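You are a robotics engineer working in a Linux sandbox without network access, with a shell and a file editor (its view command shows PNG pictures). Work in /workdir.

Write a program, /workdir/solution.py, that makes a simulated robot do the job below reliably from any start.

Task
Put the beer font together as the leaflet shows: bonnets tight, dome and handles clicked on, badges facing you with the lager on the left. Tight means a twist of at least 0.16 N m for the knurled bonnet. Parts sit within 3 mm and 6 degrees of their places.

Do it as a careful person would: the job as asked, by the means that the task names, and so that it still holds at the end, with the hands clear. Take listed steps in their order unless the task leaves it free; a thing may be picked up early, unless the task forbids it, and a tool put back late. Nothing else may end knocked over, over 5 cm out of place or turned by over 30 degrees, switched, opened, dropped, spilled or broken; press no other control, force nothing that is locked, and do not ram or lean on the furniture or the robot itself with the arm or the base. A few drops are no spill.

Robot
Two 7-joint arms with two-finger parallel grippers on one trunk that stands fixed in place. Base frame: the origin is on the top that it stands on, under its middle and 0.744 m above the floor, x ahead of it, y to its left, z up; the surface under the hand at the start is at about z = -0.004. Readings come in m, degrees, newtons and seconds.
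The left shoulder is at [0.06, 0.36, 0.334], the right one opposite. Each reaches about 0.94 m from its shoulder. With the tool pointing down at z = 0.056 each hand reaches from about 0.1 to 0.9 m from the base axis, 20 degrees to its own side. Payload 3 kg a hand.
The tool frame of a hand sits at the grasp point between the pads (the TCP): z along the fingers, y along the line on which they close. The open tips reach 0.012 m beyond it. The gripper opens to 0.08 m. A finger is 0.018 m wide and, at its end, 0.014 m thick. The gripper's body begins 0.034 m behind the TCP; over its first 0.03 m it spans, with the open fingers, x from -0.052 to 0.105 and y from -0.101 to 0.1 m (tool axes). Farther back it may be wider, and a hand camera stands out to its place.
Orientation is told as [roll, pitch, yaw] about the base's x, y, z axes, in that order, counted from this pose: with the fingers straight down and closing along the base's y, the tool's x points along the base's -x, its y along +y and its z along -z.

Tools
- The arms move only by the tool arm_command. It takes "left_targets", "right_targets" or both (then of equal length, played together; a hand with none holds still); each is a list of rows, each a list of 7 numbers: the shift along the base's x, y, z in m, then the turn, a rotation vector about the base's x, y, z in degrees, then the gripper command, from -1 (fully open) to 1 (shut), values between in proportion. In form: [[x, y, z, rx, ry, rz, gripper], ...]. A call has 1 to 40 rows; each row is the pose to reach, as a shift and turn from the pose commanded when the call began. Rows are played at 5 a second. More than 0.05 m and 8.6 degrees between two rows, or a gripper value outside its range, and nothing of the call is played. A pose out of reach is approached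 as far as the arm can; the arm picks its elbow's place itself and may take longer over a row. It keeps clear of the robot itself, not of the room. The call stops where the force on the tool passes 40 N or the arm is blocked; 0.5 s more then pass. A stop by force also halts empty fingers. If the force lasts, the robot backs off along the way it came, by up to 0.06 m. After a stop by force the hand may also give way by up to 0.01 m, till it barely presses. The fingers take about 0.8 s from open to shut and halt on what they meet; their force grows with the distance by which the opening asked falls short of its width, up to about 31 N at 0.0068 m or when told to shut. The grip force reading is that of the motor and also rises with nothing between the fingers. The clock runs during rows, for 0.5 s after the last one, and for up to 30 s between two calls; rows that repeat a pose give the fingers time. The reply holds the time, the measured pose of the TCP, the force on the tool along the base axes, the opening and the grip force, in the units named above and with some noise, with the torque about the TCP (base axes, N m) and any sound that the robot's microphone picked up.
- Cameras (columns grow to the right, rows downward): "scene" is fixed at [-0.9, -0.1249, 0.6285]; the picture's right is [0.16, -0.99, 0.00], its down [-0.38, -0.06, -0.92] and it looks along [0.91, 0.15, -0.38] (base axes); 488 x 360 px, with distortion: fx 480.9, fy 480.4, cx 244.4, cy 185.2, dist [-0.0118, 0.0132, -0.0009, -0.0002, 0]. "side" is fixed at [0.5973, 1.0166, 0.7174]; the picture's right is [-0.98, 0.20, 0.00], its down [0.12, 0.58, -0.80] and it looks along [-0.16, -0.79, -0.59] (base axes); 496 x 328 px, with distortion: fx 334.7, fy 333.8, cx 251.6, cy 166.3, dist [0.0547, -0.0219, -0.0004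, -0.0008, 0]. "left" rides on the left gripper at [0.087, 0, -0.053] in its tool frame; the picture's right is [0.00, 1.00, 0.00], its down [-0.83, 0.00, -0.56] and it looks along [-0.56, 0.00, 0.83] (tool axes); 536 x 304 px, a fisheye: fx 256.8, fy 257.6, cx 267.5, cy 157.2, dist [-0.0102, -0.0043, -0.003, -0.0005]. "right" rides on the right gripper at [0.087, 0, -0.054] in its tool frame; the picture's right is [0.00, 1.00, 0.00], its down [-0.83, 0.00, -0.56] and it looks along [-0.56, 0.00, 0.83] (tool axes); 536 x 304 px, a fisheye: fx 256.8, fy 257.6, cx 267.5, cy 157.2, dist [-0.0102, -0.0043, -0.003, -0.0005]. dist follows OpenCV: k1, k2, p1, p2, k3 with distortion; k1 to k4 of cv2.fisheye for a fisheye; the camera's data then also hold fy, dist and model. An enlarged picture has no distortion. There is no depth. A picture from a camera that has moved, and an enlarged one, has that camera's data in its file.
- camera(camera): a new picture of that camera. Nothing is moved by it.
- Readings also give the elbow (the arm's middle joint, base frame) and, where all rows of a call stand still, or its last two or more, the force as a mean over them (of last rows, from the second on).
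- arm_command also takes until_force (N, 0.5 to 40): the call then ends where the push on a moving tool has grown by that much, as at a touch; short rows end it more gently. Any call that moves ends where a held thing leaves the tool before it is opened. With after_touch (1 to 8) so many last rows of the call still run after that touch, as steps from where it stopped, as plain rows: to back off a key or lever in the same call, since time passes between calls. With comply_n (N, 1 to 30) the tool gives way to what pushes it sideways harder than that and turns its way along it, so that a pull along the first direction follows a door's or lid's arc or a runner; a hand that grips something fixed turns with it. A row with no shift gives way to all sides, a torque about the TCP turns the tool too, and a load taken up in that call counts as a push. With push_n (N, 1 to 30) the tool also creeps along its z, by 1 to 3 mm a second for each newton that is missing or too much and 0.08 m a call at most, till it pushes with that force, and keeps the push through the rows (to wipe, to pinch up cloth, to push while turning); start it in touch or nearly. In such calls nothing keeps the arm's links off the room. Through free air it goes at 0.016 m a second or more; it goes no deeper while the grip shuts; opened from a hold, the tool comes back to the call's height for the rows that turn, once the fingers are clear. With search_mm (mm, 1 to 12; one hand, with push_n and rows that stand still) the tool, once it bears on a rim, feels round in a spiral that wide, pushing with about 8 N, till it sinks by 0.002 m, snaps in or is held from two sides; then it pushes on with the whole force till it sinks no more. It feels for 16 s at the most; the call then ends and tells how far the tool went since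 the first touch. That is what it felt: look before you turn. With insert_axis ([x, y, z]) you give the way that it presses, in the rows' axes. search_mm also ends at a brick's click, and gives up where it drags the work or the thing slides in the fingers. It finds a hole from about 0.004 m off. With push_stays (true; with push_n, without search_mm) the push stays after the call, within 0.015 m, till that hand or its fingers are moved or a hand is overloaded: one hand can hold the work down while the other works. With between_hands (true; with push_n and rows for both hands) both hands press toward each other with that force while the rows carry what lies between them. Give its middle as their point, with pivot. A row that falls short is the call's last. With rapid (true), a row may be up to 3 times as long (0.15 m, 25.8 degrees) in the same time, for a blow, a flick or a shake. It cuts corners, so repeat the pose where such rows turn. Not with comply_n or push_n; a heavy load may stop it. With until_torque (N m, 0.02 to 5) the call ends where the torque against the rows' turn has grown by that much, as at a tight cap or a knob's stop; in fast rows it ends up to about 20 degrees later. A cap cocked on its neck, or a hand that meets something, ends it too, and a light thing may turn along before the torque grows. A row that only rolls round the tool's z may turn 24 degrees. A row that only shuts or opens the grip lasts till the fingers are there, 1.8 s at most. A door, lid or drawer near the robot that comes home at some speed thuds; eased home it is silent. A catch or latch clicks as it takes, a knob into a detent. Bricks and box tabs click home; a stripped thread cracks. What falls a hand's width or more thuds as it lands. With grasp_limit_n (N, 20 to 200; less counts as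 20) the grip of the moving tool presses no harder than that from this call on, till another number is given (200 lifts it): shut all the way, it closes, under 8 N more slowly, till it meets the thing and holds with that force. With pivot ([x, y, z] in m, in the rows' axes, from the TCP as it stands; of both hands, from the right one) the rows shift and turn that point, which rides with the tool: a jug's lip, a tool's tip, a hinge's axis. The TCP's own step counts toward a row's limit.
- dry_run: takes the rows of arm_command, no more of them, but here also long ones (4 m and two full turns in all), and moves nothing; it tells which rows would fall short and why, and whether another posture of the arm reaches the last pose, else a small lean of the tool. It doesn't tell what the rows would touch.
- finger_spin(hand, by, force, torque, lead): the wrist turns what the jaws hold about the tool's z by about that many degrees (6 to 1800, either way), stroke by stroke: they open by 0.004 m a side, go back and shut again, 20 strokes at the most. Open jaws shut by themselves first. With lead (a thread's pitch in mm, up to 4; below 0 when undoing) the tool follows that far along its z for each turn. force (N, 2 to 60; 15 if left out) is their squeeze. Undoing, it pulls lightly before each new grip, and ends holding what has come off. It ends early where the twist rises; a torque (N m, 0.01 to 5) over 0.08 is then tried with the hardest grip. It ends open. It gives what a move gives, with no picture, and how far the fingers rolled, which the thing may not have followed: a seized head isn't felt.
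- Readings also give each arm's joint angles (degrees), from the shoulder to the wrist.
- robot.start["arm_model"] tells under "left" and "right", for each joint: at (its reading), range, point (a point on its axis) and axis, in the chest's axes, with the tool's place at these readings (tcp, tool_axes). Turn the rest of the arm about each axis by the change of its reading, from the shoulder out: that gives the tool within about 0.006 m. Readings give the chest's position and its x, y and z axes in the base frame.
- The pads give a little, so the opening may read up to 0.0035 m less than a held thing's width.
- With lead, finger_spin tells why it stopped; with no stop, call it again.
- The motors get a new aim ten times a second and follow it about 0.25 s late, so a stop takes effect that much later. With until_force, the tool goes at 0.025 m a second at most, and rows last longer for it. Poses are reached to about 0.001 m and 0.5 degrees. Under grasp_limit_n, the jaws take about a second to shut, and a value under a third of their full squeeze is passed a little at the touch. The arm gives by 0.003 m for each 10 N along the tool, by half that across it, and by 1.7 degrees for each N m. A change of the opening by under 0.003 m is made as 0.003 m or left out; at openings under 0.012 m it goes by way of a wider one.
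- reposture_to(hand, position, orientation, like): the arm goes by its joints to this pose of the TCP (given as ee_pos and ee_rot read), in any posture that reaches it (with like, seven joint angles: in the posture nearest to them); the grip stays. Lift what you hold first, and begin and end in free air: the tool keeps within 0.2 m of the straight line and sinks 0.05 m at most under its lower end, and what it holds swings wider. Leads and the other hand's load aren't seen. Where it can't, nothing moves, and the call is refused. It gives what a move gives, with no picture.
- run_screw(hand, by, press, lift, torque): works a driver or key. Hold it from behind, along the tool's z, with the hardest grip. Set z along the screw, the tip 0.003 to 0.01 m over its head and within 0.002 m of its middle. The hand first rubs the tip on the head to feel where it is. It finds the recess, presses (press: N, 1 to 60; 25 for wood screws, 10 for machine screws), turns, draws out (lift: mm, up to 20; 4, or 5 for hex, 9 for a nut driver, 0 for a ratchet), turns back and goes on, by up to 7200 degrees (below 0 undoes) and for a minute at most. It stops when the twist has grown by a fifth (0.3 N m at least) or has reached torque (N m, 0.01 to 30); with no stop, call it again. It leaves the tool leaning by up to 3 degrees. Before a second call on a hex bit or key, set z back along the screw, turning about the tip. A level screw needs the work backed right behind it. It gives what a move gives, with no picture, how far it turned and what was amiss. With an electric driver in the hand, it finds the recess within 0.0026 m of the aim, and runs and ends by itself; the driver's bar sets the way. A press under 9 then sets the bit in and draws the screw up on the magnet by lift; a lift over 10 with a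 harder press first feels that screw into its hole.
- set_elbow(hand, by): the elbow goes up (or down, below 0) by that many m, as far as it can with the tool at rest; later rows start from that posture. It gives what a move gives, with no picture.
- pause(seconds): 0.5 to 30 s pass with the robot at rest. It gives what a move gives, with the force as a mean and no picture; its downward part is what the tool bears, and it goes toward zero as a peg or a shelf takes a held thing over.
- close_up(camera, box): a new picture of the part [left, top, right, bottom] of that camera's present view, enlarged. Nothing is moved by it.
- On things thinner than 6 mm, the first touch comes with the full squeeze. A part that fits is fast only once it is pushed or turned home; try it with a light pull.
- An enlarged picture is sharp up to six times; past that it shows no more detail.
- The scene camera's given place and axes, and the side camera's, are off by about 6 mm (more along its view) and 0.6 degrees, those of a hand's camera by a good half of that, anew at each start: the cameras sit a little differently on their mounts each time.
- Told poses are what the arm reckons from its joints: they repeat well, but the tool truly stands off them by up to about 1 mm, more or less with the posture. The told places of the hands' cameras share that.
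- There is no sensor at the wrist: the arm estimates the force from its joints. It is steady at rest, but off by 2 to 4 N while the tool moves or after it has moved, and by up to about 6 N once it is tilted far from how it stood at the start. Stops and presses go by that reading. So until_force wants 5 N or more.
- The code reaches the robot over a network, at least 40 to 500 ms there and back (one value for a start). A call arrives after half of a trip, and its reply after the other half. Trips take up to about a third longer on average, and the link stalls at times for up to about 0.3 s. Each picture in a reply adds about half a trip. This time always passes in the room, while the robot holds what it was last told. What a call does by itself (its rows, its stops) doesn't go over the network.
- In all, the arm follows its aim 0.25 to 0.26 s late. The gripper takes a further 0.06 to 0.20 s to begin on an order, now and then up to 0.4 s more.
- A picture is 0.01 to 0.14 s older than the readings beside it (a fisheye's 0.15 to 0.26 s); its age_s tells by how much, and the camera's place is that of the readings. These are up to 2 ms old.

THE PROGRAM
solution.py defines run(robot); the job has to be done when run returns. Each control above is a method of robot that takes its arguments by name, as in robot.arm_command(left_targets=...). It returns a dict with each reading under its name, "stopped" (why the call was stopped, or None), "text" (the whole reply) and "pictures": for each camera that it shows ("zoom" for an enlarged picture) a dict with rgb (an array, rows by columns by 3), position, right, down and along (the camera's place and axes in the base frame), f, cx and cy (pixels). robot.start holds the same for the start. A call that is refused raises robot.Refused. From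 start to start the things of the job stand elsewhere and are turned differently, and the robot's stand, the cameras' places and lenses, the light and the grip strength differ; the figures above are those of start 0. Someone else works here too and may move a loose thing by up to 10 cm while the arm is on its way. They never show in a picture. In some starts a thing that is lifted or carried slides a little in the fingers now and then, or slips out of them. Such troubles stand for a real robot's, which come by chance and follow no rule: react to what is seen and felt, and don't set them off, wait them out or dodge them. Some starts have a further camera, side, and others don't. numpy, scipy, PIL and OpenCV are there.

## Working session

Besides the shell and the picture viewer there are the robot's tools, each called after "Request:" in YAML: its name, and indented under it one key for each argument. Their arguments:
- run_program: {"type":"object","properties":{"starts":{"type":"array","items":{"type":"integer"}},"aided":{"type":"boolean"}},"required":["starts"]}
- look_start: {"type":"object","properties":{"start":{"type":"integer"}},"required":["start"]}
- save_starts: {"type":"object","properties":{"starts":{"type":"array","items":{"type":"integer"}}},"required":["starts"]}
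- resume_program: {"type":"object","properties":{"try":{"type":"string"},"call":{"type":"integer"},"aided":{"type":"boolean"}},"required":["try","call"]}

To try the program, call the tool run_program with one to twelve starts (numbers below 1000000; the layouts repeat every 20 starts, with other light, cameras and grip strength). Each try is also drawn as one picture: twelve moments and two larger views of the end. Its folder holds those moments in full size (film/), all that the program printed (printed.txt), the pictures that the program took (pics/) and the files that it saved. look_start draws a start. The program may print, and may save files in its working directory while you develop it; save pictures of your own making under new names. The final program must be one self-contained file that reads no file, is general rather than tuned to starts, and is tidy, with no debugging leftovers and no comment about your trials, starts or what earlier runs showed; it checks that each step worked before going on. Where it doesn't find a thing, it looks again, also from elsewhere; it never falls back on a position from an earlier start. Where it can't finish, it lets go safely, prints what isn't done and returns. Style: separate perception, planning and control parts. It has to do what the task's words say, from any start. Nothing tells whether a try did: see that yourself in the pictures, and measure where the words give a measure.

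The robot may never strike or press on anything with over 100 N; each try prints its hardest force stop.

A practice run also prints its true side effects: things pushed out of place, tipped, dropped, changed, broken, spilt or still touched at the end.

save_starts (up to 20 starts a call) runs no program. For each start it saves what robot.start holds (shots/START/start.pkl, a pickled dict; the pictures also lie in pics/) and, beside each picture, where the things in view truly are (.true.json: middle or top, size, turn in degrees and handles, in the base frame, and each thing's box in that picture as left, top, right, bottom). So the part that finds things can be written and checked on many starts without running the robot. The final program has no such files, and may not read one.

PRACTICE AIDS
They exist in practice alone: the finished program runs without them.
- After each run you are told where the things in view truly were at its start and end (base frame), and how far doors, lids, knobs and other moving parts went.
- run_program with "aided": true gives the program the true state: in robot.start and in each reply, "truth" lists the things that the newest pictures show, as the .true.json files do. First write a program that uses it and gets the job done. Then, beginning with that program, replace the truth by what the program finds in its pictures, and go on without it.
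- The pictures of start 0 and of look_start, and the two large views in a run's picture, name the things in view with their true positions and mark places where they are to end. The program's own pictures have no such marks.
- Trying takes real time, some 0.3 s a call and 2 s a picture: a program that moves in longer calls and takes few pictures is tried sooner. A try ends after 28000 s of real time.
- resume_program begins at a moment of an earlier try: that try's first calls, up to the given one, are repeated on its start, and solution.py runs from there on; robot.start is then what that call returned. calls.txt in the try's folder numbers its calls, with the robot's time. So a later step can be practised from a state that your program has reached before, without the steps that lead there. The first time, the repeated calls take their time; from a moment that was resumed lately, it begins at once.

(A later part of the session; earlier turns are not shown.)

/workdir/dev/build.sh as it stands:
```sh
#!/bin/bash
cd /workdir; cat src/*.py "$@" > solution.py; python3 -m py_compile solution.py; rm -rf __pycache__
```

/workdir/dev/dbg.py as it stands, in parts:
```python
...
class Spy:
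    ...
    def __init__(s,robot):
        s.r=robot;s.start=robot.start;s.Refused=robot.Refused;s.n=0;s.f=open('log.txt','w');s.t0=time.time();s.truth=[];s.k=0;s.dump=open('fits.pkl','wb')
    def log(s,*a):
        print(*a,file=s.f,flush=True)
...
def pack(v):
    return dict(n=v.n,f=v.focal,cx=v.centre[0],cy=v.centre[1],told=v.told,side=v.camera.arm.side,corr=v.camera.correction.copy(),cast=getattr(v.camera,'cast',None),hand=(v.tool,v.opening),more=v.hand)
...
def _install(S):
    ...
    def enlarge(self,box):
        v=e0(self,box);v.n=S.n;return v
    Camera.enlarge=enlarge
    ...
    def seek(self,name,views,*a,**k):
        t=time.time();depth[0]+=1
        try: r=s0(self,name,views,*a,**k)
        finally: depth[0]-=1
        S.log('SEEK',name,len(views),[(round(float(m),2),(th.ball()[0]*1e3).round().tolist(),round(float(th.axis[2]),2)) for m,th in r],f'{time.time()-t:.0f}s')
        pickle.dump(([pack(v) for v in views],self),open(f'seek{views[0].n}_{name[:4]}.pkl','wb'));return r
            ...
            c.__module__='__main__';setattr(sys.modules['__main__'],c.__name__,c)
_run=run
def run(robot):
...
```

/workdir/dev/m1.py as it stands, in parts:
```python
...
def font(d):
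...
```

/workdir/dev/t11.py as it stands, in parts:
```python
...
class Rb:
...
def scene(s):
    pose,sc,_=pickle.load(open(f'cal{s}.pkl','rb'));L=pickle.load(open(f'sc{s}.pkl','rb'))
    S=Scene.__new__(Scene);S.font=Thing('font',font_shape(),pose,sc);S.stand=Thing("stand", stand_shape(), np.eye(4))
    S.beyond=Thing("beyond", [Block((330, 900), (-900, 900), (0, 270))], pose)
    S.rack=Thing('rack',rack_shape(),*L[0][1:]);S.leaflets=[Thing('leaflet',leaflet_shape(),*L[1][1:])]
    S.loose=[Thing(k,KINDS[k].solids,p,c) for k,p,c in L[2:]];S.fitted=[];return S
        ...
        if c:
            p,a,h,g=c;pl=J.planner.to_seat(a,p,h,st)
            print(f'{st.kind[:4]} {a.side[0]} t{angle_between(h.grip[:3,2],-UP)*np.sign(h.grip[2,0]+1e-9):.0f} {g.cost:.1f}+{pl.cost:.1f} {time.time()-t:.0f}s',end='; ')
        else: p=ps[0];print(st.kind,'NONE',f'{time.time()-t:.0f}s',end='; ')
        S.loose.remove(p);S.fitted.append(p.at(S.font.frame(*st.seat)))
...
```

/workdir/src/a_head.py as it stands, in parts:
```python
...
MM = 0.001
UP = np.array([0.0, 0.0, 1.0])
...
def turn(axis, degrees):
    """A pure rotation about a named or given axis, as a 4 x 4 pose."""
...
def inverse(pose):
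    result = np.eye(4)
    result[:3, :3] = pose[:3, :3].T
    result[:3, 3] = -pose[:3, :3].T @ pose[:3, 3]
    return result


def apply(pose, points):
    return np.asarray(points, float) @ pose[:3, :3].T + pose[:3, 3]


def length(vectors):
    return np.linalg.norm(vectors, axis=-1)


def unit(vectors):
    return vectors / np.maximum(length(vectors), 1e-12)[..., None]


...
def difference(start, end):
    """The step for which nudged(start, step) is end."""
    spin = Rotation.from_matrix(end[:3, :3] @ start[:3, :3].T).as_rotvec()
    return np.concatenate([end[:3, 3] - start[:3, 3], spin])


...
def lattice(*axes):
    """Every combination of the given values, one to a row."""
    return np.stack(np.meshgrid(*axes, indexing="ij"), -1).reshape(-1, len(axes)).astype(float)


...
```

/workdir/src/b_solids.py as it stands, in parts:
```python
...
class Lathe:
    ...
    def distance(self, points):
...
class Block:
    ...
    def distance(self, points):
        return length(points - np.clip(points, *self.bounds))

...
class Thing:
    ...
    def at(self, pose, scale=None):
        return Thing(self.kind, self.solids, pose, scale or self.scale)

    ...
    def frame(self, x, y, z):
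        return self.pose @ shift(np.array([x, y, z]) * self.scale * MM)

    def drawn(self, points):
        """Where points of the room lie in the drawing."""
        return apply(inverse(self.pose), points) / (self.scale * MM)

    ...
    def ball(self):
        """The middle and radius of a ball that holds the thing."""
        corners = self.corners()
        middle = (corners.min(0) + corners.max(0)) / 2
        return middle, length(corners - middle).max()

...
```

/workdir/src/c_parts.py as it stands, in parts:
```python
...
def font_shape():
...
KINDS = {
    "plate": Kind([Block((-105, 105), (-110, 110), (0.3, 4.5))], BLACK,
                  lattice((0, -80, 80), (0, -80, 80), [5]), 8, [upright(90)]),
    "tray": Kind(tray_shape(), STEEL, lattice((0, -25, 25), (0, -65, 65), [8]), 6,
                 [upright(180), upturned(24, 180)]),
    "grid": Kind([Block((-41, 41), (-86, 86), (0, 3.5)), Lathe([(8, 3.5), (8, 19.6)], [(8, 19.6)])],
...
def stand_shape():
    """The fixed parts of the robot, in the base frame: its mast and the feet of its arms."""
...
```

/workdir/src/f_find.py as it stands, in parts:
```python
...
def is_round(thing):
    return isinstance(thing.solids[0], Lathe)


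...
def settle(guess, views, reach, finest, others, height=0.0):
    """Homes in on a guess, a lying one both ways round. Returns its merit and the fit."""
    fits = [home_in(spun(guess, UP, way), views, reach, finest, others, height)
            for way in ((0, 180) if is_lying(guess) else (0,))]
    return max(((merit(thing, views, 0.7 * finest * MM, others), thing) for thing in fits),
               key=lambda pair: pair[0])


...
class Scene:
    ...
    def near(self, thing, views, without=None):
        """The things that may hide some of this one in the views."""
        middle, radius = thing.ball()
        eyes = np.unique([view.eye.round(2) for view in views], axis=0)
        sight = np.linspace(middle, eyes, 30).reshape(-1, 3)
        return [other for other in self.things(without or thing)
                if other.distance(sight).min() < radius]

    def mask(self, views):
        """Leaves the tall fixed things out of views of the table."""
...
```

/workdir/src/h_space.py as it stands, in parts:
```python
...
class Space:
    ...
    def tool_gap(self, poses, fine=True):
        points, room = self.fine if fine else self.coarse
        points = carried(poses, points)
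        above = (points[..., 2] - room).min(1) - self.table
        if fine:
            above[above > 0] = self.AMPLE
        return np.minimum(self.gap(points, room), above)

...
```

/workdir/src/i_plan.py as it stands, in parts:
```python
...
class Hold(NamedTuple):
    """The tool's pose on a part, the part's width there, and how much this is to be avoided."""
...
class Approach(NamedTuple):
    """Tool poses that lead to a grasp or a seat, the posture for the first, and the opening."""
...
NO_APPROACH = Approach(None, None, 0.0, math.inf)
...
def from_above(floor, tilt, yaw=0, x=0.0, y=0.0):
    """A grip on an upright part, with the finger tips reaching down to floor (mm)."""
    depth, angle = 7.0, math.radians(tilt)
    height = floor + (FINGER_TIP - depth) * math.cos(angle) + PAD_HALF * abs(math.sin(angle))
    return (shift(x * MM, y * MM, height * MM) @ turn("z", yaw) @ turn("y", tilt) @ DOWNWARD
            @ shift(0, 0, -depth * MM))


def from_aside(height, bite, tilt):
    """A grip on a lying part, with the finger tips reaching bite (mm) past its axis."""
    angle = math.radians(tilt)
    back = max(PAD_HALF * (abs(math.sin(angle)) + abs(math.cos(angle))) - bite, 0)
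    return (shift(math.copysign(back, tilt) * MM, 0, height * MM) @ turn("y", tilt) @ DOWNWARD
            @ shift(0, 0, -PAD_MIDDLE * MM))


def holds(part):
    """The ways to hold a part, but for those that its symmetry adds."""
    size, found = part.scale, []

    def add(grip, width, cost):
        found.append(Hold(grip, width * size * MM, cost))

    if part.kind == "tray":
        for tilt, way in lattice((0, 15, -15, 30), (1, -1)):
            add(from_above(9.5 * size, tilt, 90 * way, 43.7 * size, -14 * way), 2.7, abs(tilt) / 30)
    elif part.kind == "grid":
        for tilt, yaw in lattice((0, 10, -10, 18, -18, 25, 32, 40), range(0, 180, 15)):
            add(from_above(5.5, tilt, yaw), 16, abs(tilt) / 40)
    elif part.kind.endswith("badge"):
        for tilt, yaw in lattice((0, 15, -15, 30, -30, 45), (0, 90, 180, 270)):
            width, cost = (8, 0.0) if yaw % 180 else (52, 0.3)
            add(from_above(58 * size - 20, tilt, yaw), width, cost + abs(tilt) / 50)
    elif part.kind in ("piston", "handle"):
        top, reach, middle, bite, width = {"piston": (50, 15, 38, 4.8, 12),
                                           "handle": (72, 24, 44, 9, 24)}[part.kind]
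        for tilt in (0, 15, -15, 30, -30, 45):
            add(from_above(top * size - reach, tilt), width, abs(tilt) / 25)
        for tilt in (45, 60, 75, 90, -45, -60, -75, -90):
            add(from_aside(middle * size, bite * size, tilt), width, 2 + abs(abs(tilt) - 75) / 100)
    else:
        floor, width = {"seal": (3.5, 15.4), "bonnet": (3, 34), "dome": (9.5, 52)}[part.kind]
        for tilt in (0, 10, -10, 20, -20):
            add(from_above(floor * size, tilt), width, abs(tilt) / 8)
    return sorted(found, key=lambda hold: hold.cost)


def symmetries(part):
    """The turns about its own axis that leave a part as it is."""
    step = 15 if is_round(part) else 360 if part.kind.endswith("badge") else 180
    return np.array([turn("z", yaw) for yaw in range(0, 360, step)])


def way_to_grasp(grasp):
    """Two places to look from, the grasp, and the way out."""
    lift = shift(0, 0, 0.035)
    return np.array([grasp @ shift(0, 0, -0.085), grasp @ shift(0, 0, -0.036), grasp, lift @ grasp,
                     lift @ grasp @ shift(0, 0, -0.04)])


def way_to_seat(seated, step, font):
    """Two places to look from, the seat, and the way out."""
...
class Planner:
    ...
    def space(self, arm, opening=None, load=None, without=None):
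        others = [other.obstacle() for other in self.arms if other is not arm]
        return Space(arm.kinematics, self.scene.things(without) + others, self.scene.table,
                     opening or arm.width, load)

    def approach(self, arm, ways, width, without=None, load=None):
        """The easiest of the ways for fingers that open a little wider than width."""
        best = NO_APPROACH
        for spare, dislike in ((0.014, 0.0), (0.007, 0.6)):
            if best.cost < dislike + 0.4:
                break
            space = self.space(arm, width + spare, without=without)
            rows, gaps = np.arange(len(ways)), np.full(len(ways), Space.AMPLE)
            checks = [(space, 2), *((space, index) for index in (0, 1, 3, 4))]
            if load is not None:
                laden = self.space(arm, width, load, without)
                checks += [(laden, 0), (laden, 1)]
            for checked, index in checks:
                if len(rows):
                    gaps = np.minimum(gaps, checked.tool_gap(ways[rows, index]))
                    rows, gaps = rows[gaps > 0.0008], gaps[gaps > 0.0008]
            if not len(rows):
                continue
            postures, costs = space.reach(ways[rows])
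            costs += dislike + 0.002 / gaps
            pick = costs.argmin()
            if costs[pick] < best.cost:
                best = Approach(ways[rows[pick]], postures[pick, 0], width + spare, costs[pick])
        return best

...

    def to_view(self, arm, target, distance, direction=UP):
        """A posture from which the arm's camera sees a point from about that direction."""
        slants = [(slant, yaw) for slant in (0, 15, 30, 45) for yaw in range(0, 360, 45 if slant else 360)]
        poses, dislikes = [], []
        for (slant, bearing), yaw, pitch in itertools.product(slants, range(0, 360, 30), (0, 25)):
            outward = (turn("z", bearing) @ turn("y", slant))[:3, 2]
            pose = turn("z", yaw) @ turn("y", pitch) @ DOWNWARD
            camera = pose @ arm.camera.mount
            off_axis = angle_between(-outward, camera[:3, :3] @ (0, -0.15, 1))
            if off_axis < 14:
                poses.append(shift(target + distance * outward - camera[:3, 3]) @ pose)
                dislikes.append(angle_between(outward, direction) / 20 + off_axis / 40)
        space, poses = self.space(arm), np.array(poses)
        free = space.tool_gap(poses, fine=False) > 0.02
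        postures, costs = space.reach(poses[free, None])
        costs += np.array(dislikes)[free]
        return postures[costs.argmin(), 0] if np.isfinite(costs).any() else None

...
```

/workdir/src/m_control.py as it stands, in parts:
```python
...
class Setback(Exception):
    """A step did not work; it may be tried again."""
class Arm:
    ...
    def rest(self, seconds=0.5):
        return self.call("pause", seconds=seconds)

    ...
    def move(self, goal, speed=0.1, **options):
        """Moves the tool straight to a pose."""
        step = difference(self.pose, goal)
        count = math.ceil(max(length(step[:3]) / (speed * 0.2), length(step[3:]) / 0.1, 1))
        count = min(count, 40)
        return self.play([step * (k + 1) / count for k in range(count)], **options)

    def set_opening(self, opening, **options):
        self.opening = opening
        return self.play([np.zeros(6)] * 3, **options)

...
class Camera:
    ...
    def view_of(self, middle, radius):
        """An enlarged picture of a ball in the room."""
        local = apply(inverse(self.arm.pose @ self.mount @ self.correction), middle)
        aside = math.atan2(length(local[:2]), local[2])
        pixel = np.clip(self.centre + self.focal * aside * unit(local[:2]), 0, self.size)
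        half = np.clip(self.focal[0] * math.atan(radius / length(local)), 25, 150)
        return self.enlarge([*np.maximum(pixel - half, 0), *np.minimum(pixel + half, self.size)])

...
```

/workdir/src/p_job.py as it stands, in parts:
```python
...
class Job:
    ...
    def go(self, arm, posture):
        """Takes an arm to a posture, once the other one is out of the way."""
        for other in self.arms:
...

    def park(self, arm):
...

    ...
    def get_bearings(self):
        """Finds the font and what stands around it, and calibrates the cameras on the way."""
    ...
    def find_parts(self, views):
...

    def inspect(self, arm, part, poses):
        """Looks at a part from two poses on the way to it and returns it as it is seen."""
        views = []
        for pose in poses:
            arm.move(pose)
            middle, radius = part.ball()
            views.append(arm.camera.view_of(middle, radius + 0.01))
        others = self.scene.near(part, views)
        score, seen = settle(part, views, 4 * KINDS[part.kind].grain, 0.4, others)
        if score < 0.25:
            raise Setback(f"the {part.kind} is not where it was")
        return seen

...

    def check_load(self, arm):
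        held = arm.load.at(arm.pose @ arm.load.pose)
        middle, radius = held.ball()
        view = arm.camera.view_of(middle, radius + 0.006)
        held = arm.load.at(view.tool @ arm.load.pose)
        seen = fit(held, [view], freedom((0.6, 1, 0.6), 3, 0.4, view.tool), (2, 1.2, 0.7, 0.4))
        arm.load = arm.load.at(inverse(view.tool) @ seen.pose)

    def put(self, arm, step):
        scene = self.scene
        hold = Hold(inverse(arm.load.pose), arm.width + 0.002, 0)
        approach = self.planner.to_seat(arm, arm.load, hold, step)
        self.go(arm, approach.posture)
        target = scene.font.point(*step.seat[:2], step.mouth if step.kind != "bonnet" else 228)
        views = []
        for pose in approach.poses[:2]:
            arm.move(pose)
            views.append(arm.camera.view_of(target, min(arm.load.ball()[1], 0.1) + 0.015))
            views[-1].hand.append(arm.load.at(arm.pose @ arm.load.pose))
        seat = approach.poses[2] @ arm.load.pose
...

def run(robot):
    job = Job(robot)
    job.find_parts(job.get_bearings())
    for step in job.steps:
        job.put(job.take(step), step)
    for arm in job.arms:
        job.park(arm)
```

```bash
cd /workdir; grep -v pause runs/010_start8/log.txt | cut -c1-170; ls runs/010_start8 runs/010_start8/pics | tr '\n' ' ' | cut -c1-700; cd dev;  N=2 python3 why.py 8:tray | tr -d "'"
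```

```text
  #1 t3/2 repos r  [145.7, -848.3, 467.4] F [2.4, 2.0, 1.3] w 80.1 0.0 [-81, -12, 1, 112, 0, 80, 0]  
  #5 t9/7 repos l  [352.4, 780.6, 450.0] F [0.4, 1.4, 0.4] w 80.1 0.1 [-55, -9, 0, 111, 0, 78, 5]  
  #6 t10/8 repos l  [145.9, 847.6, 467.8] F [2.3, 0.4, 1.4] w 80.1 0.0 [-80, -12, 0, 112, 0, 80, 0]  
  #10 t16/14 repos l  [434.9, 489.3, 445.4] F [1.9, -0.8, 0.3] w 80.1 0.2 [-18, -13, 0, 114, -3, 104, -8]  
  #15 t21/19 repos l  [553.7, 206.6, 444.6] F [2.1, -0.7, 0.5] w 80.1 0.1 [16, 10, 1, 87, 1, 108, 2]  
  #20 t26/24 repos l  [396.7, -1.8, 445.2] F [2.3, 0.8, 1.5] w 80.1 0.1 [44, 5, 4, 93, -1, 107, -2]  
  #25 t30/28 repos l  [193.9, 69.2, 444.5] F [1.4, -0.4, -0.1] w 80.1 0.0 [67, -26, -1, 126, 0, 105, 1]  
  #30 t36/34 repos l  [465.2, 411.8, 453.0] F [1.9, 0.8, 1.2] w 80.1 0.1 [-6, -19, -1, 119, 0, 93, 0]  
  #31 t39/35 repos l  [145.9, 847.8, 467.8] F [2.0, 0.9, 1.1] w 80.1 0.1 [-79, -12, -1, 112, 0, 80, 0]  
  #32 t42/37 repos r  [434.7, -489.3, 445.6] F [-0.1, -0.6, 0.7] w 80.1 0.0 [-17, -13, 0, 114, -3, 104, -7]  
  #37 t46/42 repos r  [553.7, -205.4, 445.7] F [-0.4, 1.3, 1.4] w 80.1 0.1 [17, 10, -1, 87, 1, 109, 2]  
  #42 t50/46 repos r  [395.8, 2.6, 446.1] F [1.0, -1.2, 1.9] w 80.1 0.1 [42, 5, 6, 93, -1, 107, -2]  
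  #47 t54/51 repos r  [193.6, -70.2, 446.2] F [1.6, 0.5, 0.5] w 80.1 0.0 [66, -26, -1, 126, 0, 105, 1]  
  #52 t68/70 repos r  [355.8, -152.9, 239.1] F [2.3, 0.8, 0.5] w 80.1 0.0 [35, -25, 0, 159, 0, 46, -55]  
  #58 t74/76 repos r  [356.7, -730.6, 408.9] F [1.2, -0.6, 1.8] w 80.1 0.1 [-49, -15, -2, 124, -1, 71, -13]  
  #59 t76/78 repos r  [144.9, -848.2, 467.6] F [1.8, 2.6, 0.6] w 80.1 0.2 [-80, -12, 0, 112, 0, 80, 0]  
  #60 t80/80 repos l  [538.2, 443.3, 348.2] F [1.5, -0.2, 0.5] w 80.1 0.0 [-10, -11, 0, 129, 0, 63, 0]  
  #61 t83/83 repos l  [278.6, -23.2, 239.1] F [3.8, 0.3, -0.1] w 80.1 0.0 [59, -10, 1, 145, 0, 45, 0]  
SEEK grid 32 [(0.29, [194.0, -412.0, 6.0], 1.0)] 9s
SEEK tray 32 [(0.42, [144.0, 115.0, 7.0], 1.0)] 9s
SEEK dome 32 [(0.59, [317.0, 273.0, 9.0], 1.0)] 3s
SEEK lager badge 32 [(0.54, [396.0, -289.0, 34.0], 1.0)] 2s
SEEK cider badge 32 [(0.48, [406.0, -382.0, 33.0], 1.0)] 2s
SEEK seal 32 [(0.8, [244.0, -87.0, 1.0], 1.0), (0.76, [117.0, -65.0, 1.0], 1.0)] 1s
SEEK bonnet 32 [(0.4, [427.0, 201.0, 3.0], 1.0), (0.36, [283.0, 112.0, 5.0], 1.0)] 3s
SEEK piston 32 [(0.47, [528.0, -195.0, 22.0], 1.0), (0.36, [584.0, -354.0, 21.0], 1.0)] 16s
SEEK handle 32 [(0.56, [541.0, -247.0, 8.0], 0.05), (0.51, [507.0, -145.0, 9.0], 0.05)] 13s
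CHOOSE @66 drip tray None 1s
SETBACK no way to take the drip tray
runs/010_start8: calls.txt film film.png fits.pkl log.txt pics printed.txt scene66.pkl seek12_bonn.pkl seek12_cide.pkl seek12_dome.pkl seek12_grid.pkl seek12_hand.pkl seek12_lage.pkl seek12_pist.pkl seek12_seal.pkl seek12_tray.pkl solution.py start.pkl  runs/010_start8/pics: 000_left.json 000_left.png 000_right.json 000_right.png 000_scene.json 000_scene.png 000_side.json 000_side.png 003_zoom.json 003_zoom.png 004_zoom.json 004_zoom.png 010_zoom.json 010_zoom.png 011_zoom.json 011_zoom.png 015_zoom.json 015_zoom.png 016_zoom.json 016_zoom.png 017_zoom.json 017_zoom.png 021_zoom.json 021_zoom.png 022_zoom.json 022_zoom.png 023_zoom.json 023_zoom.png 026_zoom.json 026_zoom.png 028_zoom.json 0
8 drip tray font [ 0.421 -0.062 -0.003] 6 [(array([0.144, 0.116, 0.007]), array([-0.01,  0.  ,  1.  ]))]
 t 0 l [{arm: 1, ok: 1}] > {2:font: 2} | r [{ok: 2}] > {2:font: 2} | 
 t 0 l [{arm: 1, ok: 1}] > {2:font: 2} | r [{ok: 2}] > {2:font: 2} | 
```

```bash
cd /workdir/dev; ls ../runs/010_start8/pics/*.png | wc -l; tail -3 ../runs/010_start8/calls.txt; cat > /tmp/a.py <<'E'
import sys;sys.path.insert(0,'/workdir/dev')
from t11 import *
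s=8;J=Job(Rb(s));S=J.scene=J.planner.scene=scene(s);st=J.steps[0];p=[p for p in S.loose if p.kind=='tray'][0]
h=holds(p)[0];sp=J.planner.space(J.arms[0],h.width+.007)
for x in S.font.frame(*st.seat)@symmetries(p)@h.grip:
    pts=apply(x,sp.fine[0]);d=S.font.distance(pts)-sp.fine[1];i=d.argmin();print(S.font.scale,S.font.drawn(x[:3,3]),d[i],sp.fine[0][i],S.font.drawn(pts[i]))
E
python3 /tmp/a.py
```

```text
40
64 84.4 s close_up
65 84.8 s close_up
66 85.1 s close_up
0.9325757764202609 [-61.3   -15.012  27.368] -0.002 [-0.023 -0.074 -0.065] [18.122  9.651 97.067]
0.9325757764202609 [-148.7     15.012   27.368] -0.002 [ 0.032  0.074 -0.145] [-69.278  49.326 182.851]
```

```bash
cd /workdir; python3 - <<'E'
p='src/i_plan.py';s=open(p).read()
a=s.index('def holds(part)');b=s.index('def way_to_grasp')
s=s[:a]+'''def holds(part):
    """The ways to hold a part, but for those that its symmetry adds. The best come first."""
    size, found = part.scale, []

    def add(grip, width, cost):
        found.append(Hold(grip, width * size * MM, cost))

    if part.kind == "tray":
        for tilt, way, along in lattice((0, 15, -15, 30, 45), (90, -90), (0, 20, -20)):
            add(from_above(9.5 * size, tilt, way, 43.7 * size, along), 2.7,
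                abs(tilt) / 30 + abs(along) / 20)
    elif part.kind == "grid":
        for tilt, yaw in lattice((0, 10, -10, 18, -18, 28, 40, 50), range(0, 180, 15)):
            add(from_above(5.5, tilt, yaw), 16, abs(tilt) / 25)
    elif part.kind.endswith("badge"):
        for tilt, yaw, along in lattice((0, 15, -15, 30, -30, 45, 60), (90, -90), (0, 13, -13)):
            add(from_above(58 * size - 20, tilt, yaw, 0, along), 8, abs(tilt) / 50 + abs(along) / 20)
        for tilt, yaw in lattice((0, 15, -15, 30, -30, 45, 60), (0, 180)):
            add(from_above(58 * size - 20, tilt, yaw), 52, 1 + abs(tilt) / 50)
    elif part.kind in ("piston", "handle"):
        top, reach, middle, bite, width = {"piston": (50, 15, 38, 4.8, 12),
                                           "handle": (72, 24, 44, 8, 24)}[part.kind]
        for tilt in (0, 15, -15, 30, -30, 45):
            add(from_above(top * size - reach, tilt), width, abs(tilt) / 25)
        for tilt, along in lattice((45, 60, 75, 90, 105, -45, -60, -75, -90, -105), (0, -0.15, 0.15)):
            add(from_aside((middle + along * top) * size, bite * size, tilt), width,
                2 + abs(abs(tilt) - 75) / 100 + 4 * abs(along))
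    else:
        floor, width = {"seal": (3.5, 15.4), "bonnet": (3, 34), "dome": (9.5, 52)}[part.kind]
        for tilt in (0, 10, -10, 20, -20, 30):
            add(from_above(floor * size, tilt), width, abs(tilt) / 8)
    return sorted(found, key=lambda hold: hold.cost)


def symmetries(part):
    """The turns about its own axis that leave a part as it is."""
    step = 10 if is_round(part) else 360 if part.kind.endswith("badge") else 180
    return np.array([turn("z", yaw) for yaw in range(0, 360, step)])


'''+s[b:]
a=s.index('    def approach(self');b=s.index('    def to_view')
s=s[:a]+'''    def approaches(self, arm, part, grips, way, without=None):
        """For each hold on a part, the easiest approach that follows the way."""
        tools = np.array([part.pose @ symmetries(part) @ hold.grip for hold in grips])
        widths = np.array([hold.width for hold in grips])
        best = [NO_APPROACH] * len(grips)
        for width, (spare, dislike) in itertools.product(set(widths), ((0.014, 0), (0.007, 0.6))):
            wanted = (widths == width) & [approach.cost > dislike + 0.4 for approach in best]
            owners, turns = np.nonzero(wanted[:, None] & (tools[..., 2, 2] < 0.3))
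            if not len(owners):
                continue
            space = self.space(arm, width + spare, without=without)
            free = space.tool_gap(tools[owners, turns], fine=False) > 0
            owners, turns = owners[free], turns[free]
            ways = np.reshape([way(tool) for tool in tools[owners, turns]], (-1, 5, 4, 4))
            gaps = np.min([space.tool_gap(poses) for poses in ways.swapaxes(0, 1)], 0)
            owners, ways, gaps = (values[gaps > 0.0008] for values in (owners, ways, gaps))
            postures, costs = space.reach(ways)
            for owner, poses, posture, cost in zip(owners, ways, postures[:, 0],
                                                   costs + dislike + 0.002 / gaps):
                if cost < best[owner].cost:
                    best[owner] = Approach(poses, posture, width + spare, cost)
        return best

    def to_grasp(self, arm, part, grips):
        return self.approaches(arm, part, grips, way_to_grasp, part)

    def to_seat(self, arm, part, grips, step):
        font = self.scene.font
        return self.approaches(arm, part.at(font.frame(*step.seat)), grips,
                               lambda seated: way_to_seat(seated, step, font))

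    def choose(self, parts, step):
        """The part, arm, hold and approach with which a step is easiest; None if there is none."""
        lowest, choice, every = math.inf, None, holds(parts[0])
        for first, last in ((0, 1), (1, 6), (6, 36), (36, None)):
            for arm, part in itertools.product(self.arms, parts):
                grips = [hold for hold in every[first:last] if hold.cost + 0.4 < lowest]
                pairs = [(hold, grasp) for hold, grasp in zip(grips, self.to_grasp(arm, part, grips))
                         if hold.cost + grasp.cost < lowest]
                seats = self.to_seat(arm, part, [hold for hold, _ in pairs], step)
                for (hold, grasp), seat in zip(pairs, seats):
                    cost = hold.cost + grasp.cost + seat.cost + 0.25 * arm.parked
                    if cost < lowest:
                        lowest, choice = cost, (part, arm, hold, grasp)
        return choice

'''+s[b:]
open(p,'w').write(s)
p='src/p_job.py';s=open(p).read()
s=s.replace("self.planner.to_seat(arm, arm.load, hold, step)","self.planner.to_seat(arm, arm.load, [hold], step)[0]")
open(p,'w').write(s)
p='dev/t11.py';s=open(p).read()
s=s.replace("to_seat(a,p,h,st)","to_seat(a,p,[h],st)[0]")
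s=s.replace("""print(st.kind,'NONE',""","""print(st.kind,'NONE',[(sum(np.isfinite(x.cost) for x in J.planner.to_grasp(a,p,holds(p))).item(),sum(np.isfinite(x.cost) for x in J.planner.to_seat(a,p,holds(p),st)).item()) for a in J.arms],""")
open(p,'w').write(s)
p='dev/dbg.py';s=open(p).read()
s=s.replace("v=e0(self,box);v.n=S.n;return v","v=e0(self,box);v.n=S.n;pickle.dump((S.n,cv2.imencode('.jpg',v.rgb,[cv2.IMWRITE_JPEG_QUALITY,95])[1],pack(v)),S.views);S.views.flush();return v")
s=s.replace("s.dump=open('fits.pkl','wb')","s.dump=open('fits.pkl','wb');s.views=open('views.pkl','wb')")
open(p,'w').write(s)
E
cd dev; (python3 t11.py 0 1 2 3 4 > /tmp/o1 2>&1 &  python3 t11.py 5 6 7 8 9 10 > /tmp/o2 2>&1; wait); cat /tmp/o1 /tmp/o2 | sed -E 's/ [a-z]+ [lr] t-?[0-9]+ 0\.[0-9]\+0\.[0-9] [0-2]s;//g'
```

```text
0: tray NONE [(30, 0), (0, 0)] 3s; grid NONE [(16, 2), (5, 0)] 8s; seal l t-10 0.7+0.5 4s; seal r t-10 2.1+0.5 2s; cider badge NONE [(4, 35), (3, 35)] 2s; hand l t75 0.1+0.1 4s; handle NONE [(9, 24), (0, 30)] 18s; 
1: grid l t-10 0.3+1.1 4s; seal l t0 1.4+0.7 4s; seal r t-10 2.3+0.5 2s; pist l t-15 0.6+0.1 3s; bonn l t0 0.9+0.6 3s; dome r t-10 0.5+0.2 3s; hand r t75 0.1+0.1 6s; handle NONE [(0, 33), (0, 36)] 10s; 
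2: grid l t-10 1.5+0.8 4s; bonn l t0 0.1+1.7 6s; bonn l t-10 0.1+0.6 4s; hand r t75 0.3+0.1 8s; 
3: tray l t45 0.1+1.9 2s; grid l t-18 0.3+0.8 5s; bonn l t-10 0.7+0.5 6s; seal NONE [(0, 6), (0, 6)] 3s; bonn l t20 0.2+0.3 4s; dome l t-10 0.2+0.2 4s; hand r t75 0.2+0.1 4s; 
4: grid l t-18 0.2+0.4 3s; pist l t15 0.2+0.2 4s; bonn l t10 1.1+0.2 3s; hand r t75 0.7+0.1 6s; handle NONE [(0, 36), (0, 36)] 10s; 
5: tray NONE [(21, 2), (27, 0)] 3s; grid r t40 0.7+0.5 3s; pist r t-75 1.2+0.4 5s; pist l t90 1.6+0.3 3s; bonn r t20 0.8+0.2 3s; hand r t75 0.1+0.1 4s; hand r t-90 0.2+0.3 3s; 
6: tray NONE [(30, 0), (6, 0)] 5s; grid NONE [(10, 2), (8, 0)] 7s; pist r t0 0.7+0.1 5s; bonn l t0 0.2+1.2 3s; seal r t20 1.5+0.5 4s; pist r t15 0.1+0.1 5s; bonn r t0 0.3+1.1 2s; cider badge NONE [(2, 36), (0, 36)] 2s; hand l t-75 0.2+0.1 4s; hand r t105 1.2+1.5 5s; 
7: tray NONE [(29, 0), (0, 0)] 4s; grid r t40 0.3+2.4 4s; seal r t-10 0.8+0.5 4s; bonn l t10 0.1+0.7 7s; seal r t-10 2.2+0.5 3s; piston NONE [(0, 18), (0, 36)] 22s; bonn l t-10 0.2+0.5 4s; dome l t10 0.1+0.2 4s; lager badge NONE [(6, 39), (0, 37)] 2s; cide l t15 1.3+0.1 2s; hand r t60 0.1+0.1 5s; hand l t-60 1.9+0.5 6s; 
8: tray r t0 0.1+1.1 1s; hand r t105 0.1+0.1 5s; 
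9: grid r t40 0.5+0.1 3s; hand r t-75 0.1+0.4 4s; 
10: tray NONE [(4, 2), (11, 2)] 2s; grid l t-18 0.6+0.3 3s; seal r t10 1.3+0.5 4s; bonn l t0 0.2+1.0 2s; seal l t-20 0.8+0.5 3s; piston NONE [(0, 34), (0, 36)] 11s; bonnet NONE [(0, 6), (0, 6)] 5s; dome l t-10 1.0+0.2 2s; hand l t75 0.4+0.1 3s; hand r t60 3.6+0.1 2s; 
```

```bash
cd /workdir/dev; ./build.sh dev/dbg.py; cat > lg.sh <<'E'
#!/bin/bash
# usage: lg.sh [rundir-pattern] ; prints the log without pauses
d=$(ls -d /workdir/runs/*$1* | tail -1); grep -v " pause " $d/log.txt | sed -E 's/^ +//; s/ +/ /g; s/, /,/g; s/\[ /[/g; s/ \]/]/g; s/t[0-9]+\/[0-9]+ //; s/arm_c //; s/until_force/uf/' | cut -c1-${2:-190}
E
chmod +x lg.sh
```

```text
(no output)
```

Request:
run_program:
  starts: [9]

```text
start 9: the program crashed; ended at 137 s after 78 calls; force stops 0; side effects: none; picture: runs/011_start9/film.png
truly, at the start (base frame, m): steel drip tray middle [0.086, 0.193, 0.006], turned -3.0 degrees; black drip grid middle [0.111, -0.199, 0.004], turned 139.0 degrees; red seat seal middle [0.148, -0.035, -0.001], turned 24.0 degrees; white piston middle [0.517, -0.125, 0.018], turned 33.0 degrees; yellow lager badge middle [0.356, -0.247, 0.031], turned -86.0 degrees; red seat seal middle [0.179, 0.02, -0.001], turned 49.0 degrees; white piston middle [0.329, -0.527, 0.018], turned -123.0 degrees; green cider badge middle [0.363, -0.341, 0.031], turned -86.0 degrees; knurled bonnet middle [0.521, 0.076, 0.002], turned 95.0 degrees; black tap handle middle [0.494, -0.197, 0.006], turned -81.0 degrees; knurled bonnet middle [0.397, 0.176, 0.002], turned -92.0 degrees; black tap handle middle [0.423, -0.261, 0.038], turned -86.0 degrees; copper dome cap middle [0.295, 0.166, 0.008], turned -128.0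 degrees; font leaflet middle [0.565, 0.367, 0.118], turned -87.0 degrees
truly, at the end (base frame, m): steel drip tray middle [0.078, 0.142, 0.006], turned -3.0 degrees; black drip grid middle [0.111, -0.199, 0.004], turned 139.0 degrees; red seat seal middle [0.148, -0.035, -0.001], turned 24.0 degrees; white piston middle [0.517, -0.125, 0.018], turned 33.0 degrees; yellow lager badge middle [0.356, -0.247, 0.031], turned -86.0 degrees; red seat seal middle [0.179, 0.02, -0.001], turned 49.0 degrees; white piston middle [0.329, -0.527, 0.018], turned -123.0 degrees; green cider badge middle [0.363, -0.341, 0.031], turned -86.0 degrees; knurled bonnet middle [0.521, 0.076, 0.002], turned 95.0 degrees; black tap handle middle [0.494, -0.197, 0.006], turned -81.0 degrees; knurled bonnet middle [0.397, 0.176, 0.002], turned -92.0 degrees; black tap handle middle [0.423, -0.261, 0.038], turned -86.0 degrees; copper dome cap middle [0.295, 0.166, 0.008], turned -128.0 degrees
Traceback (most recent call last):
  File "solution.py", line 1853, in run
    _run(S)
    ~~~~^^^
  File "solution.py", line 1766, in run
    job.put(job.take(step), step)
            ~~~~~~~~^^^^^^
  File "solution.py", line 1696, in take
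    seen = self.inspect(arm, part, approach.poses[:2])
  File "solution.py", line 1686, in inspect
    raise Setback(f"the {part.kind} is not where it was")
Setback: the tray is not where it was
```

```bash
cd /workdir; python3 - <<'E'
p='src/p_job.py';s=open(p).read()
a=s.index('    def inspect(self');b=s.index('    def check_load')
s=s[:a]+'''    def look_around(self, arm, name, place, radius=0.14):
        """Seeks a thing of a kind anew around a place. Says whether there is one."""
        scene, views = self.scene, []
        for lean in (-0.3, 0.3):
            direction = UP + lean * np.cross(UP, unit(place - arm.kinematics.shoulder))
            posture = self.planner.to_view(arm, place, 0.33, direction)
            if posture is not None:
                self.go(arm, posture)
                views += [arm.camera.view_of(place + offset * radius / 2, 0.7 * radius)
                          for offset in lattice((-1, 1), (-1, 1), [0]) @ arm.pose[:3, :3].T * [1, 1, 0]]
        scene.mask(views)
        spots = scene.spots(1.1 * KINDS[name].grain, place, radius)
        found = [thing for score, thing in scene.seek(name, views, 1, spots, True) if score > 0.25]
        scene.loose += found
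        return bool(found)

    def inspect(self, arm, part, poses):
        """Looks at a part from two poses on the way to it and returns it as it is seen."""
        views = []
        for pose in poses:
            arm.move(pose)
            middle, radius = part.ball()
            views.append(arm.camera.view_of(middle, radius + 0.01))
        others = self.scene.near(part, views)
        score, seen = settle(part, views, 4 * KINDS[part.kind].grain, 0.4, others)
        if score < 0.25:
            arm.move(poses[0])
            self.scene.loose.remove(part)
            self.look_around(arm, part.kind, part.origin)
            raise Setback(f"the {part.kind} is not where it was")
        return seen

    def take(self, step):
        choice = self.planner.choose([t for t in self.scene.loose if t.kind == step.kind], step)
        if choice is None:
            raise Setback(f"no way to take the {step.title}")
        part, arm, hold, approach = choice
        arm.set_opening(approach.opening)
        self.go(arm, approach.posture)
        seen = self.inspect(arm, part, approach.poses[:2])
        poses = way_to_grasp(min(seen.pose @ symmetries(seen) @ hold.grip,
                                 key=lambda grasp: length(difference(grasp, approach.poses[2]))))
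        arm.move(poses[1])
        arm.move(poses[2], 0.04)
        arm.rest()
        arm.load = seen.at(inverse(arm.pose) @ seen.pose)
        arm.set_opening(0.0)
        self.scene.loose.remove(part)
        arm.move(poses[3], 0.05)
        arm.move(poses[4])
        self.check_load(arm)
        return arm

'''+s[b:]
a=s.index('def run(robot)')
s=s[:a].rstrip()+'''

    def do(self, step):
        for _ in range(3):
            try:
                arm = self.take(step)
                break
            except Setback:
                pass
        self.put(arm, step)

    def prepare(self):
        self.find_parts(self.get_bearings())


def run(robot):
    job = Job(robot)
    job.prepare()
    for step in job.steps:
        job.do(step)
    for arm in job.arms:
        job.park(arm)
'''
open(p,'w').write(s)
p='dev/dbg.py';s=open(p).read()
a=s.index('_run=run')
s=s[:a].rstrip()+'''
    d0=Job.do
    def do(self,step):
        pickle.dump((self.scene,[(a.camera.correction,a.camera.cast,a.parked,a.opening,a.load) for a in self.arms],step.title,S.start0),open(f'state{S.n}.pkl','wb'))
        S.log(f'STEP @{S.n}',step.title)
        if step.title==G.get('STOP_AT'): raise SystemExit
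        return d0(self,step)
    Job.do=do
    if 'RESUME' in G:
        scene,arms,title,S.start=pickle.loads(G['RESUME'])
        def prepare(self):
            self.scene=self.planner.scene=scene
            scene.font.solids=font_shape();scene.stand.solids=stand_shape()
            for t in scene.loose+scene.fitted: t.solids=KINDS[t.kind].solids
            for a,x in zip(self.arms,arms): a.camera.correction,a.camera.cast,a.parked,a.opening,a.load=x
            self.steps[:]=self.steps[[s.title for s in self.steps].index(title):];self.arms[0].rest()
        Job.prepare=prepare
    S.start0={k:v for k,v in S.start.items() if k!='truth'}
    S.start0['pictures']={k:dict(p,rgb=np.zeros((*p['rgb'].shape[:2],0),np.uint8)) for k,p in S.start['pictures'].items()}
_run=run
def run(robot):
    S=Spy(robot);_install(S)
    try: _run(S)
    except SystemExit: pass
'''
open(p,'w').write(s)
E
cat > dev/res.sh <<'E'
#!/bin/bash
# usage: res.sh RUNPREFIX CALL [stop title] : dev build that resumes from that state
cd /workdir; python3 -c "
import glob,sys
b=open(glob.glob('runs/$1*/state$2.pkl')[0],'rb').read()
print('RESUME=bytes.fromhex(%r)'%b.hex());print('STOP_AT=%r'%'$3')" > /tmp/res.py; dev/build.sh /tmp/res.py dev/dbg.py $4
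E
chmod +x dev/res.sh; dev/build.sh dev/dbg.py; dev/lg.sh | tail -22
```

```text
#60 repos l [504.8,457.6,347.6] F [-0.5,1.0,1.1] w 80.1 0.1 [-14,-17,1,134,1,62,12] 
#61 repos l [280.0,50.4,235.7] F [1.7,0.1,-0.9] w 80.1 0.1 [50,-21,4,156,2,45,23] 
SEEK grid 32 [(0.64,[112.0,-200.0,3.0],1.0)] 10s
SEEK tray 32 [(0.4,[87.0,193.0,5.0],1.0)] 7s
SEEK dome 32 [(0.66,[295.0,166.0,7.0],1.0)] 3s
SEEK lager badge 32 [(0.56,[357.0,-247.0,31.0],1.0)] 4s
SEEK cider badge 32 [(0.57,[363.0,-341.0,30.0],1.0)] 4s
SEEK seal 32 [(0.78,[180.0,19.0,-2.0],1.0),(0.75,[149.0,-36.0,-1.0],1.0)] 1s
SEEK bonnet 32 [(0.46,[522.0,76.0,2.0],1.0),(0.39,[398.0,176.0,2.0],1.0)] 2s
SEEK piston 32 [(0.58,[329.0,-528.0,18.0],1.0),(0.5,[517.0,-125.0,18.0],1.0)] 5s
SEEK handle 32 [(0.61,[424.0,-262.0,37.0],1.0),(0.5,[495.0,-197.0,6.0],0.03)] 10s
CHOOSE @66 drip tray ('right','tilt',0,0.0,0.21,0.017) 1s
#67 r 3x[0.0,0.0,0.0] [145.8,-847.6,468.4] F [0.7,-0.9,0.3] w 16.6 0.1 
#68 repos l [504.4,457.9,348.5] F [-0.2,-0.6,-0.7] w 80.1 0.0 [-14,-17,1,134,1,62,11] 
#69 repos l [147.3,847.5,467.8] F [2.2,-1.1,0.8] w 80.1 0.0 [-80,-12,0,112,0,80,0] 
#70 repos r [447.2,-718.8,400.8] F [0.1,-0.9,-0.4] w 16.6 0.0 [-57,-2,18,110,-11,79,-16] 
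#71 repos r [454.9,-24.2,382.7] F [-0.4,-1.2,-0.2] w 16.6 0.1 [-8,-5,51,114,-8,76,-67] 
#72 repos r [86.1,151.9,99.5] F [-0.9,-0.1,0.7] w 16.6 0.0 [27,34,57,131,-48,39,-57] 
#73 r 1x[-0.6,0.3,0.2] [85.7,152.3,99.5] F [-0.5,-0.2,0.3] w 16.6 0.2 
#76 r 3x[-0.4,-0.4,-48.9] [84.6,152.1,50.7] F [-0.3,-0.9,-0.2] w 16.6 0.0 
FIT1 inspect tray tool-d [-1.96 -0.54 0.54] [0.19 0.45 0.08] s1.000 g0.07>0.28 m0.25
SETBACK the tray is not where it was
```

Request:
run_program:
  starts: [9]

```text
start 9: the program crashed; ended at 485 s after 293 calls; force stops 0; side effects: ft seal0 is still touched; picture: runs/012_start9/film.png
truly, at the start (base frame, m): steel drip tray middle [0.086, 0.193, 0.006], turned -3.0 degrees; black drip grid middle [0.111, -0.199, 0.004], turned 139.0 degrees; red seat seal middle [0.148, -0.035, -0.001], turned 24.0 degrees; white piston middle [0.517, -0.125, 0.018], turned 33.0 degrees; yellow lager badge middle [0.356, -0.247, 0.031], turned -86.0 degrees; red seat seal middle [0.179, 0.02, -0.001], turned 49.0 degrees; white piston middle [0.329, -0.527, 0.018], turned -123.0 degrees; green cider badge middle [0.363, -0.341, 0.031], turned -86.0 degrees; knurled bonnet middle [0.521, 0.076, 0.002], turned 95.0 degrees; black tap handle middle [0.494, -0.197, 0.006], turned -81.0 degrees; knurled bonnet middle [0.397, 0.176, 0.002], turned -92.0 degrees; black tap handle middle [0.423, -0.261, 0.038], turned -86.0 degrees; copper dome cap middle [0.295, 0.166, 0.008], turned -128.0 degrees; font leaflet middle [0.565, 0.367, 0.118], turned -87.0 degrees
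truly, at the end (base frame, m): steel drip tray middle [0.291, -0.029, 0.012], turned -86.0 degrees; black drip grid middle [0.291, -0.028, 0.026], turned -86.0 degrees; red seat seal middle [0.324, -0.085, 0.268], turned -42.0 degrees; white piston middle [0.316, 0.032, 0.201], turned -146.0 degrees; yellow lager badge middle [0.356, -0.247, 0.031], turned -86.0 degrees; red seat seal middle [0.315, 0.032, 0.174], turned 165.0 degrees; white piston middle [0.329, -0.527, 0.018], turned -123.0 degrees; green cider badge middle [0.363, -0.341, 0.031], turned -86.0 degrees; knurled bonnet middle [0.521, 0.076, 0.002], turned 95.0 degrees; black tap handle middle [0.494, -0.197, 0.006], turned -81.0 degrees; knurled bonnet middle [0.315, 0.032, 0.193], turned 119.0 degrees; black tap handle middle [0.423, -0.261, 0.038], turned -86.0 degrees; copper dome cap middle [0.295, 0.166, 0.008], turned -128.0 degrees
Traceback (most recent call last):
  File "solution.py", line 1903, in run
    try: _run(S)
         ~~~~^^^
  File "solution.py", line 1798, in run
    job.do(step)
    ~~~~~~^^^^^^
  File "solution.py", line 1887, in do
    return d0(self,step)
  File "solution.py", line 1788, in do
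    self.put(arm, step)
    ~~~~~~~~^^^^^^^^^^^
  File "solution.py", line 1741, in put
    self.go(arm, approach.posture)
    ~~~~~~~^^^^^^^^^^^^^^^^^^^^^^^
  File "solution.py", line 1627, in go
    arm.travel(self.planner.space(arm, load=arm.load), posture)
    ~~~~~~~~~~^^^^^^^^^^^^^^^^^^^^^^^^^^^^^^^^^^^^^^^^^^^^^^^^^
  File "solution.py", line 1538, in travel
    raise Setback(f"the {self.side} arm finds no way")
Setback: the left arm finds no way
```

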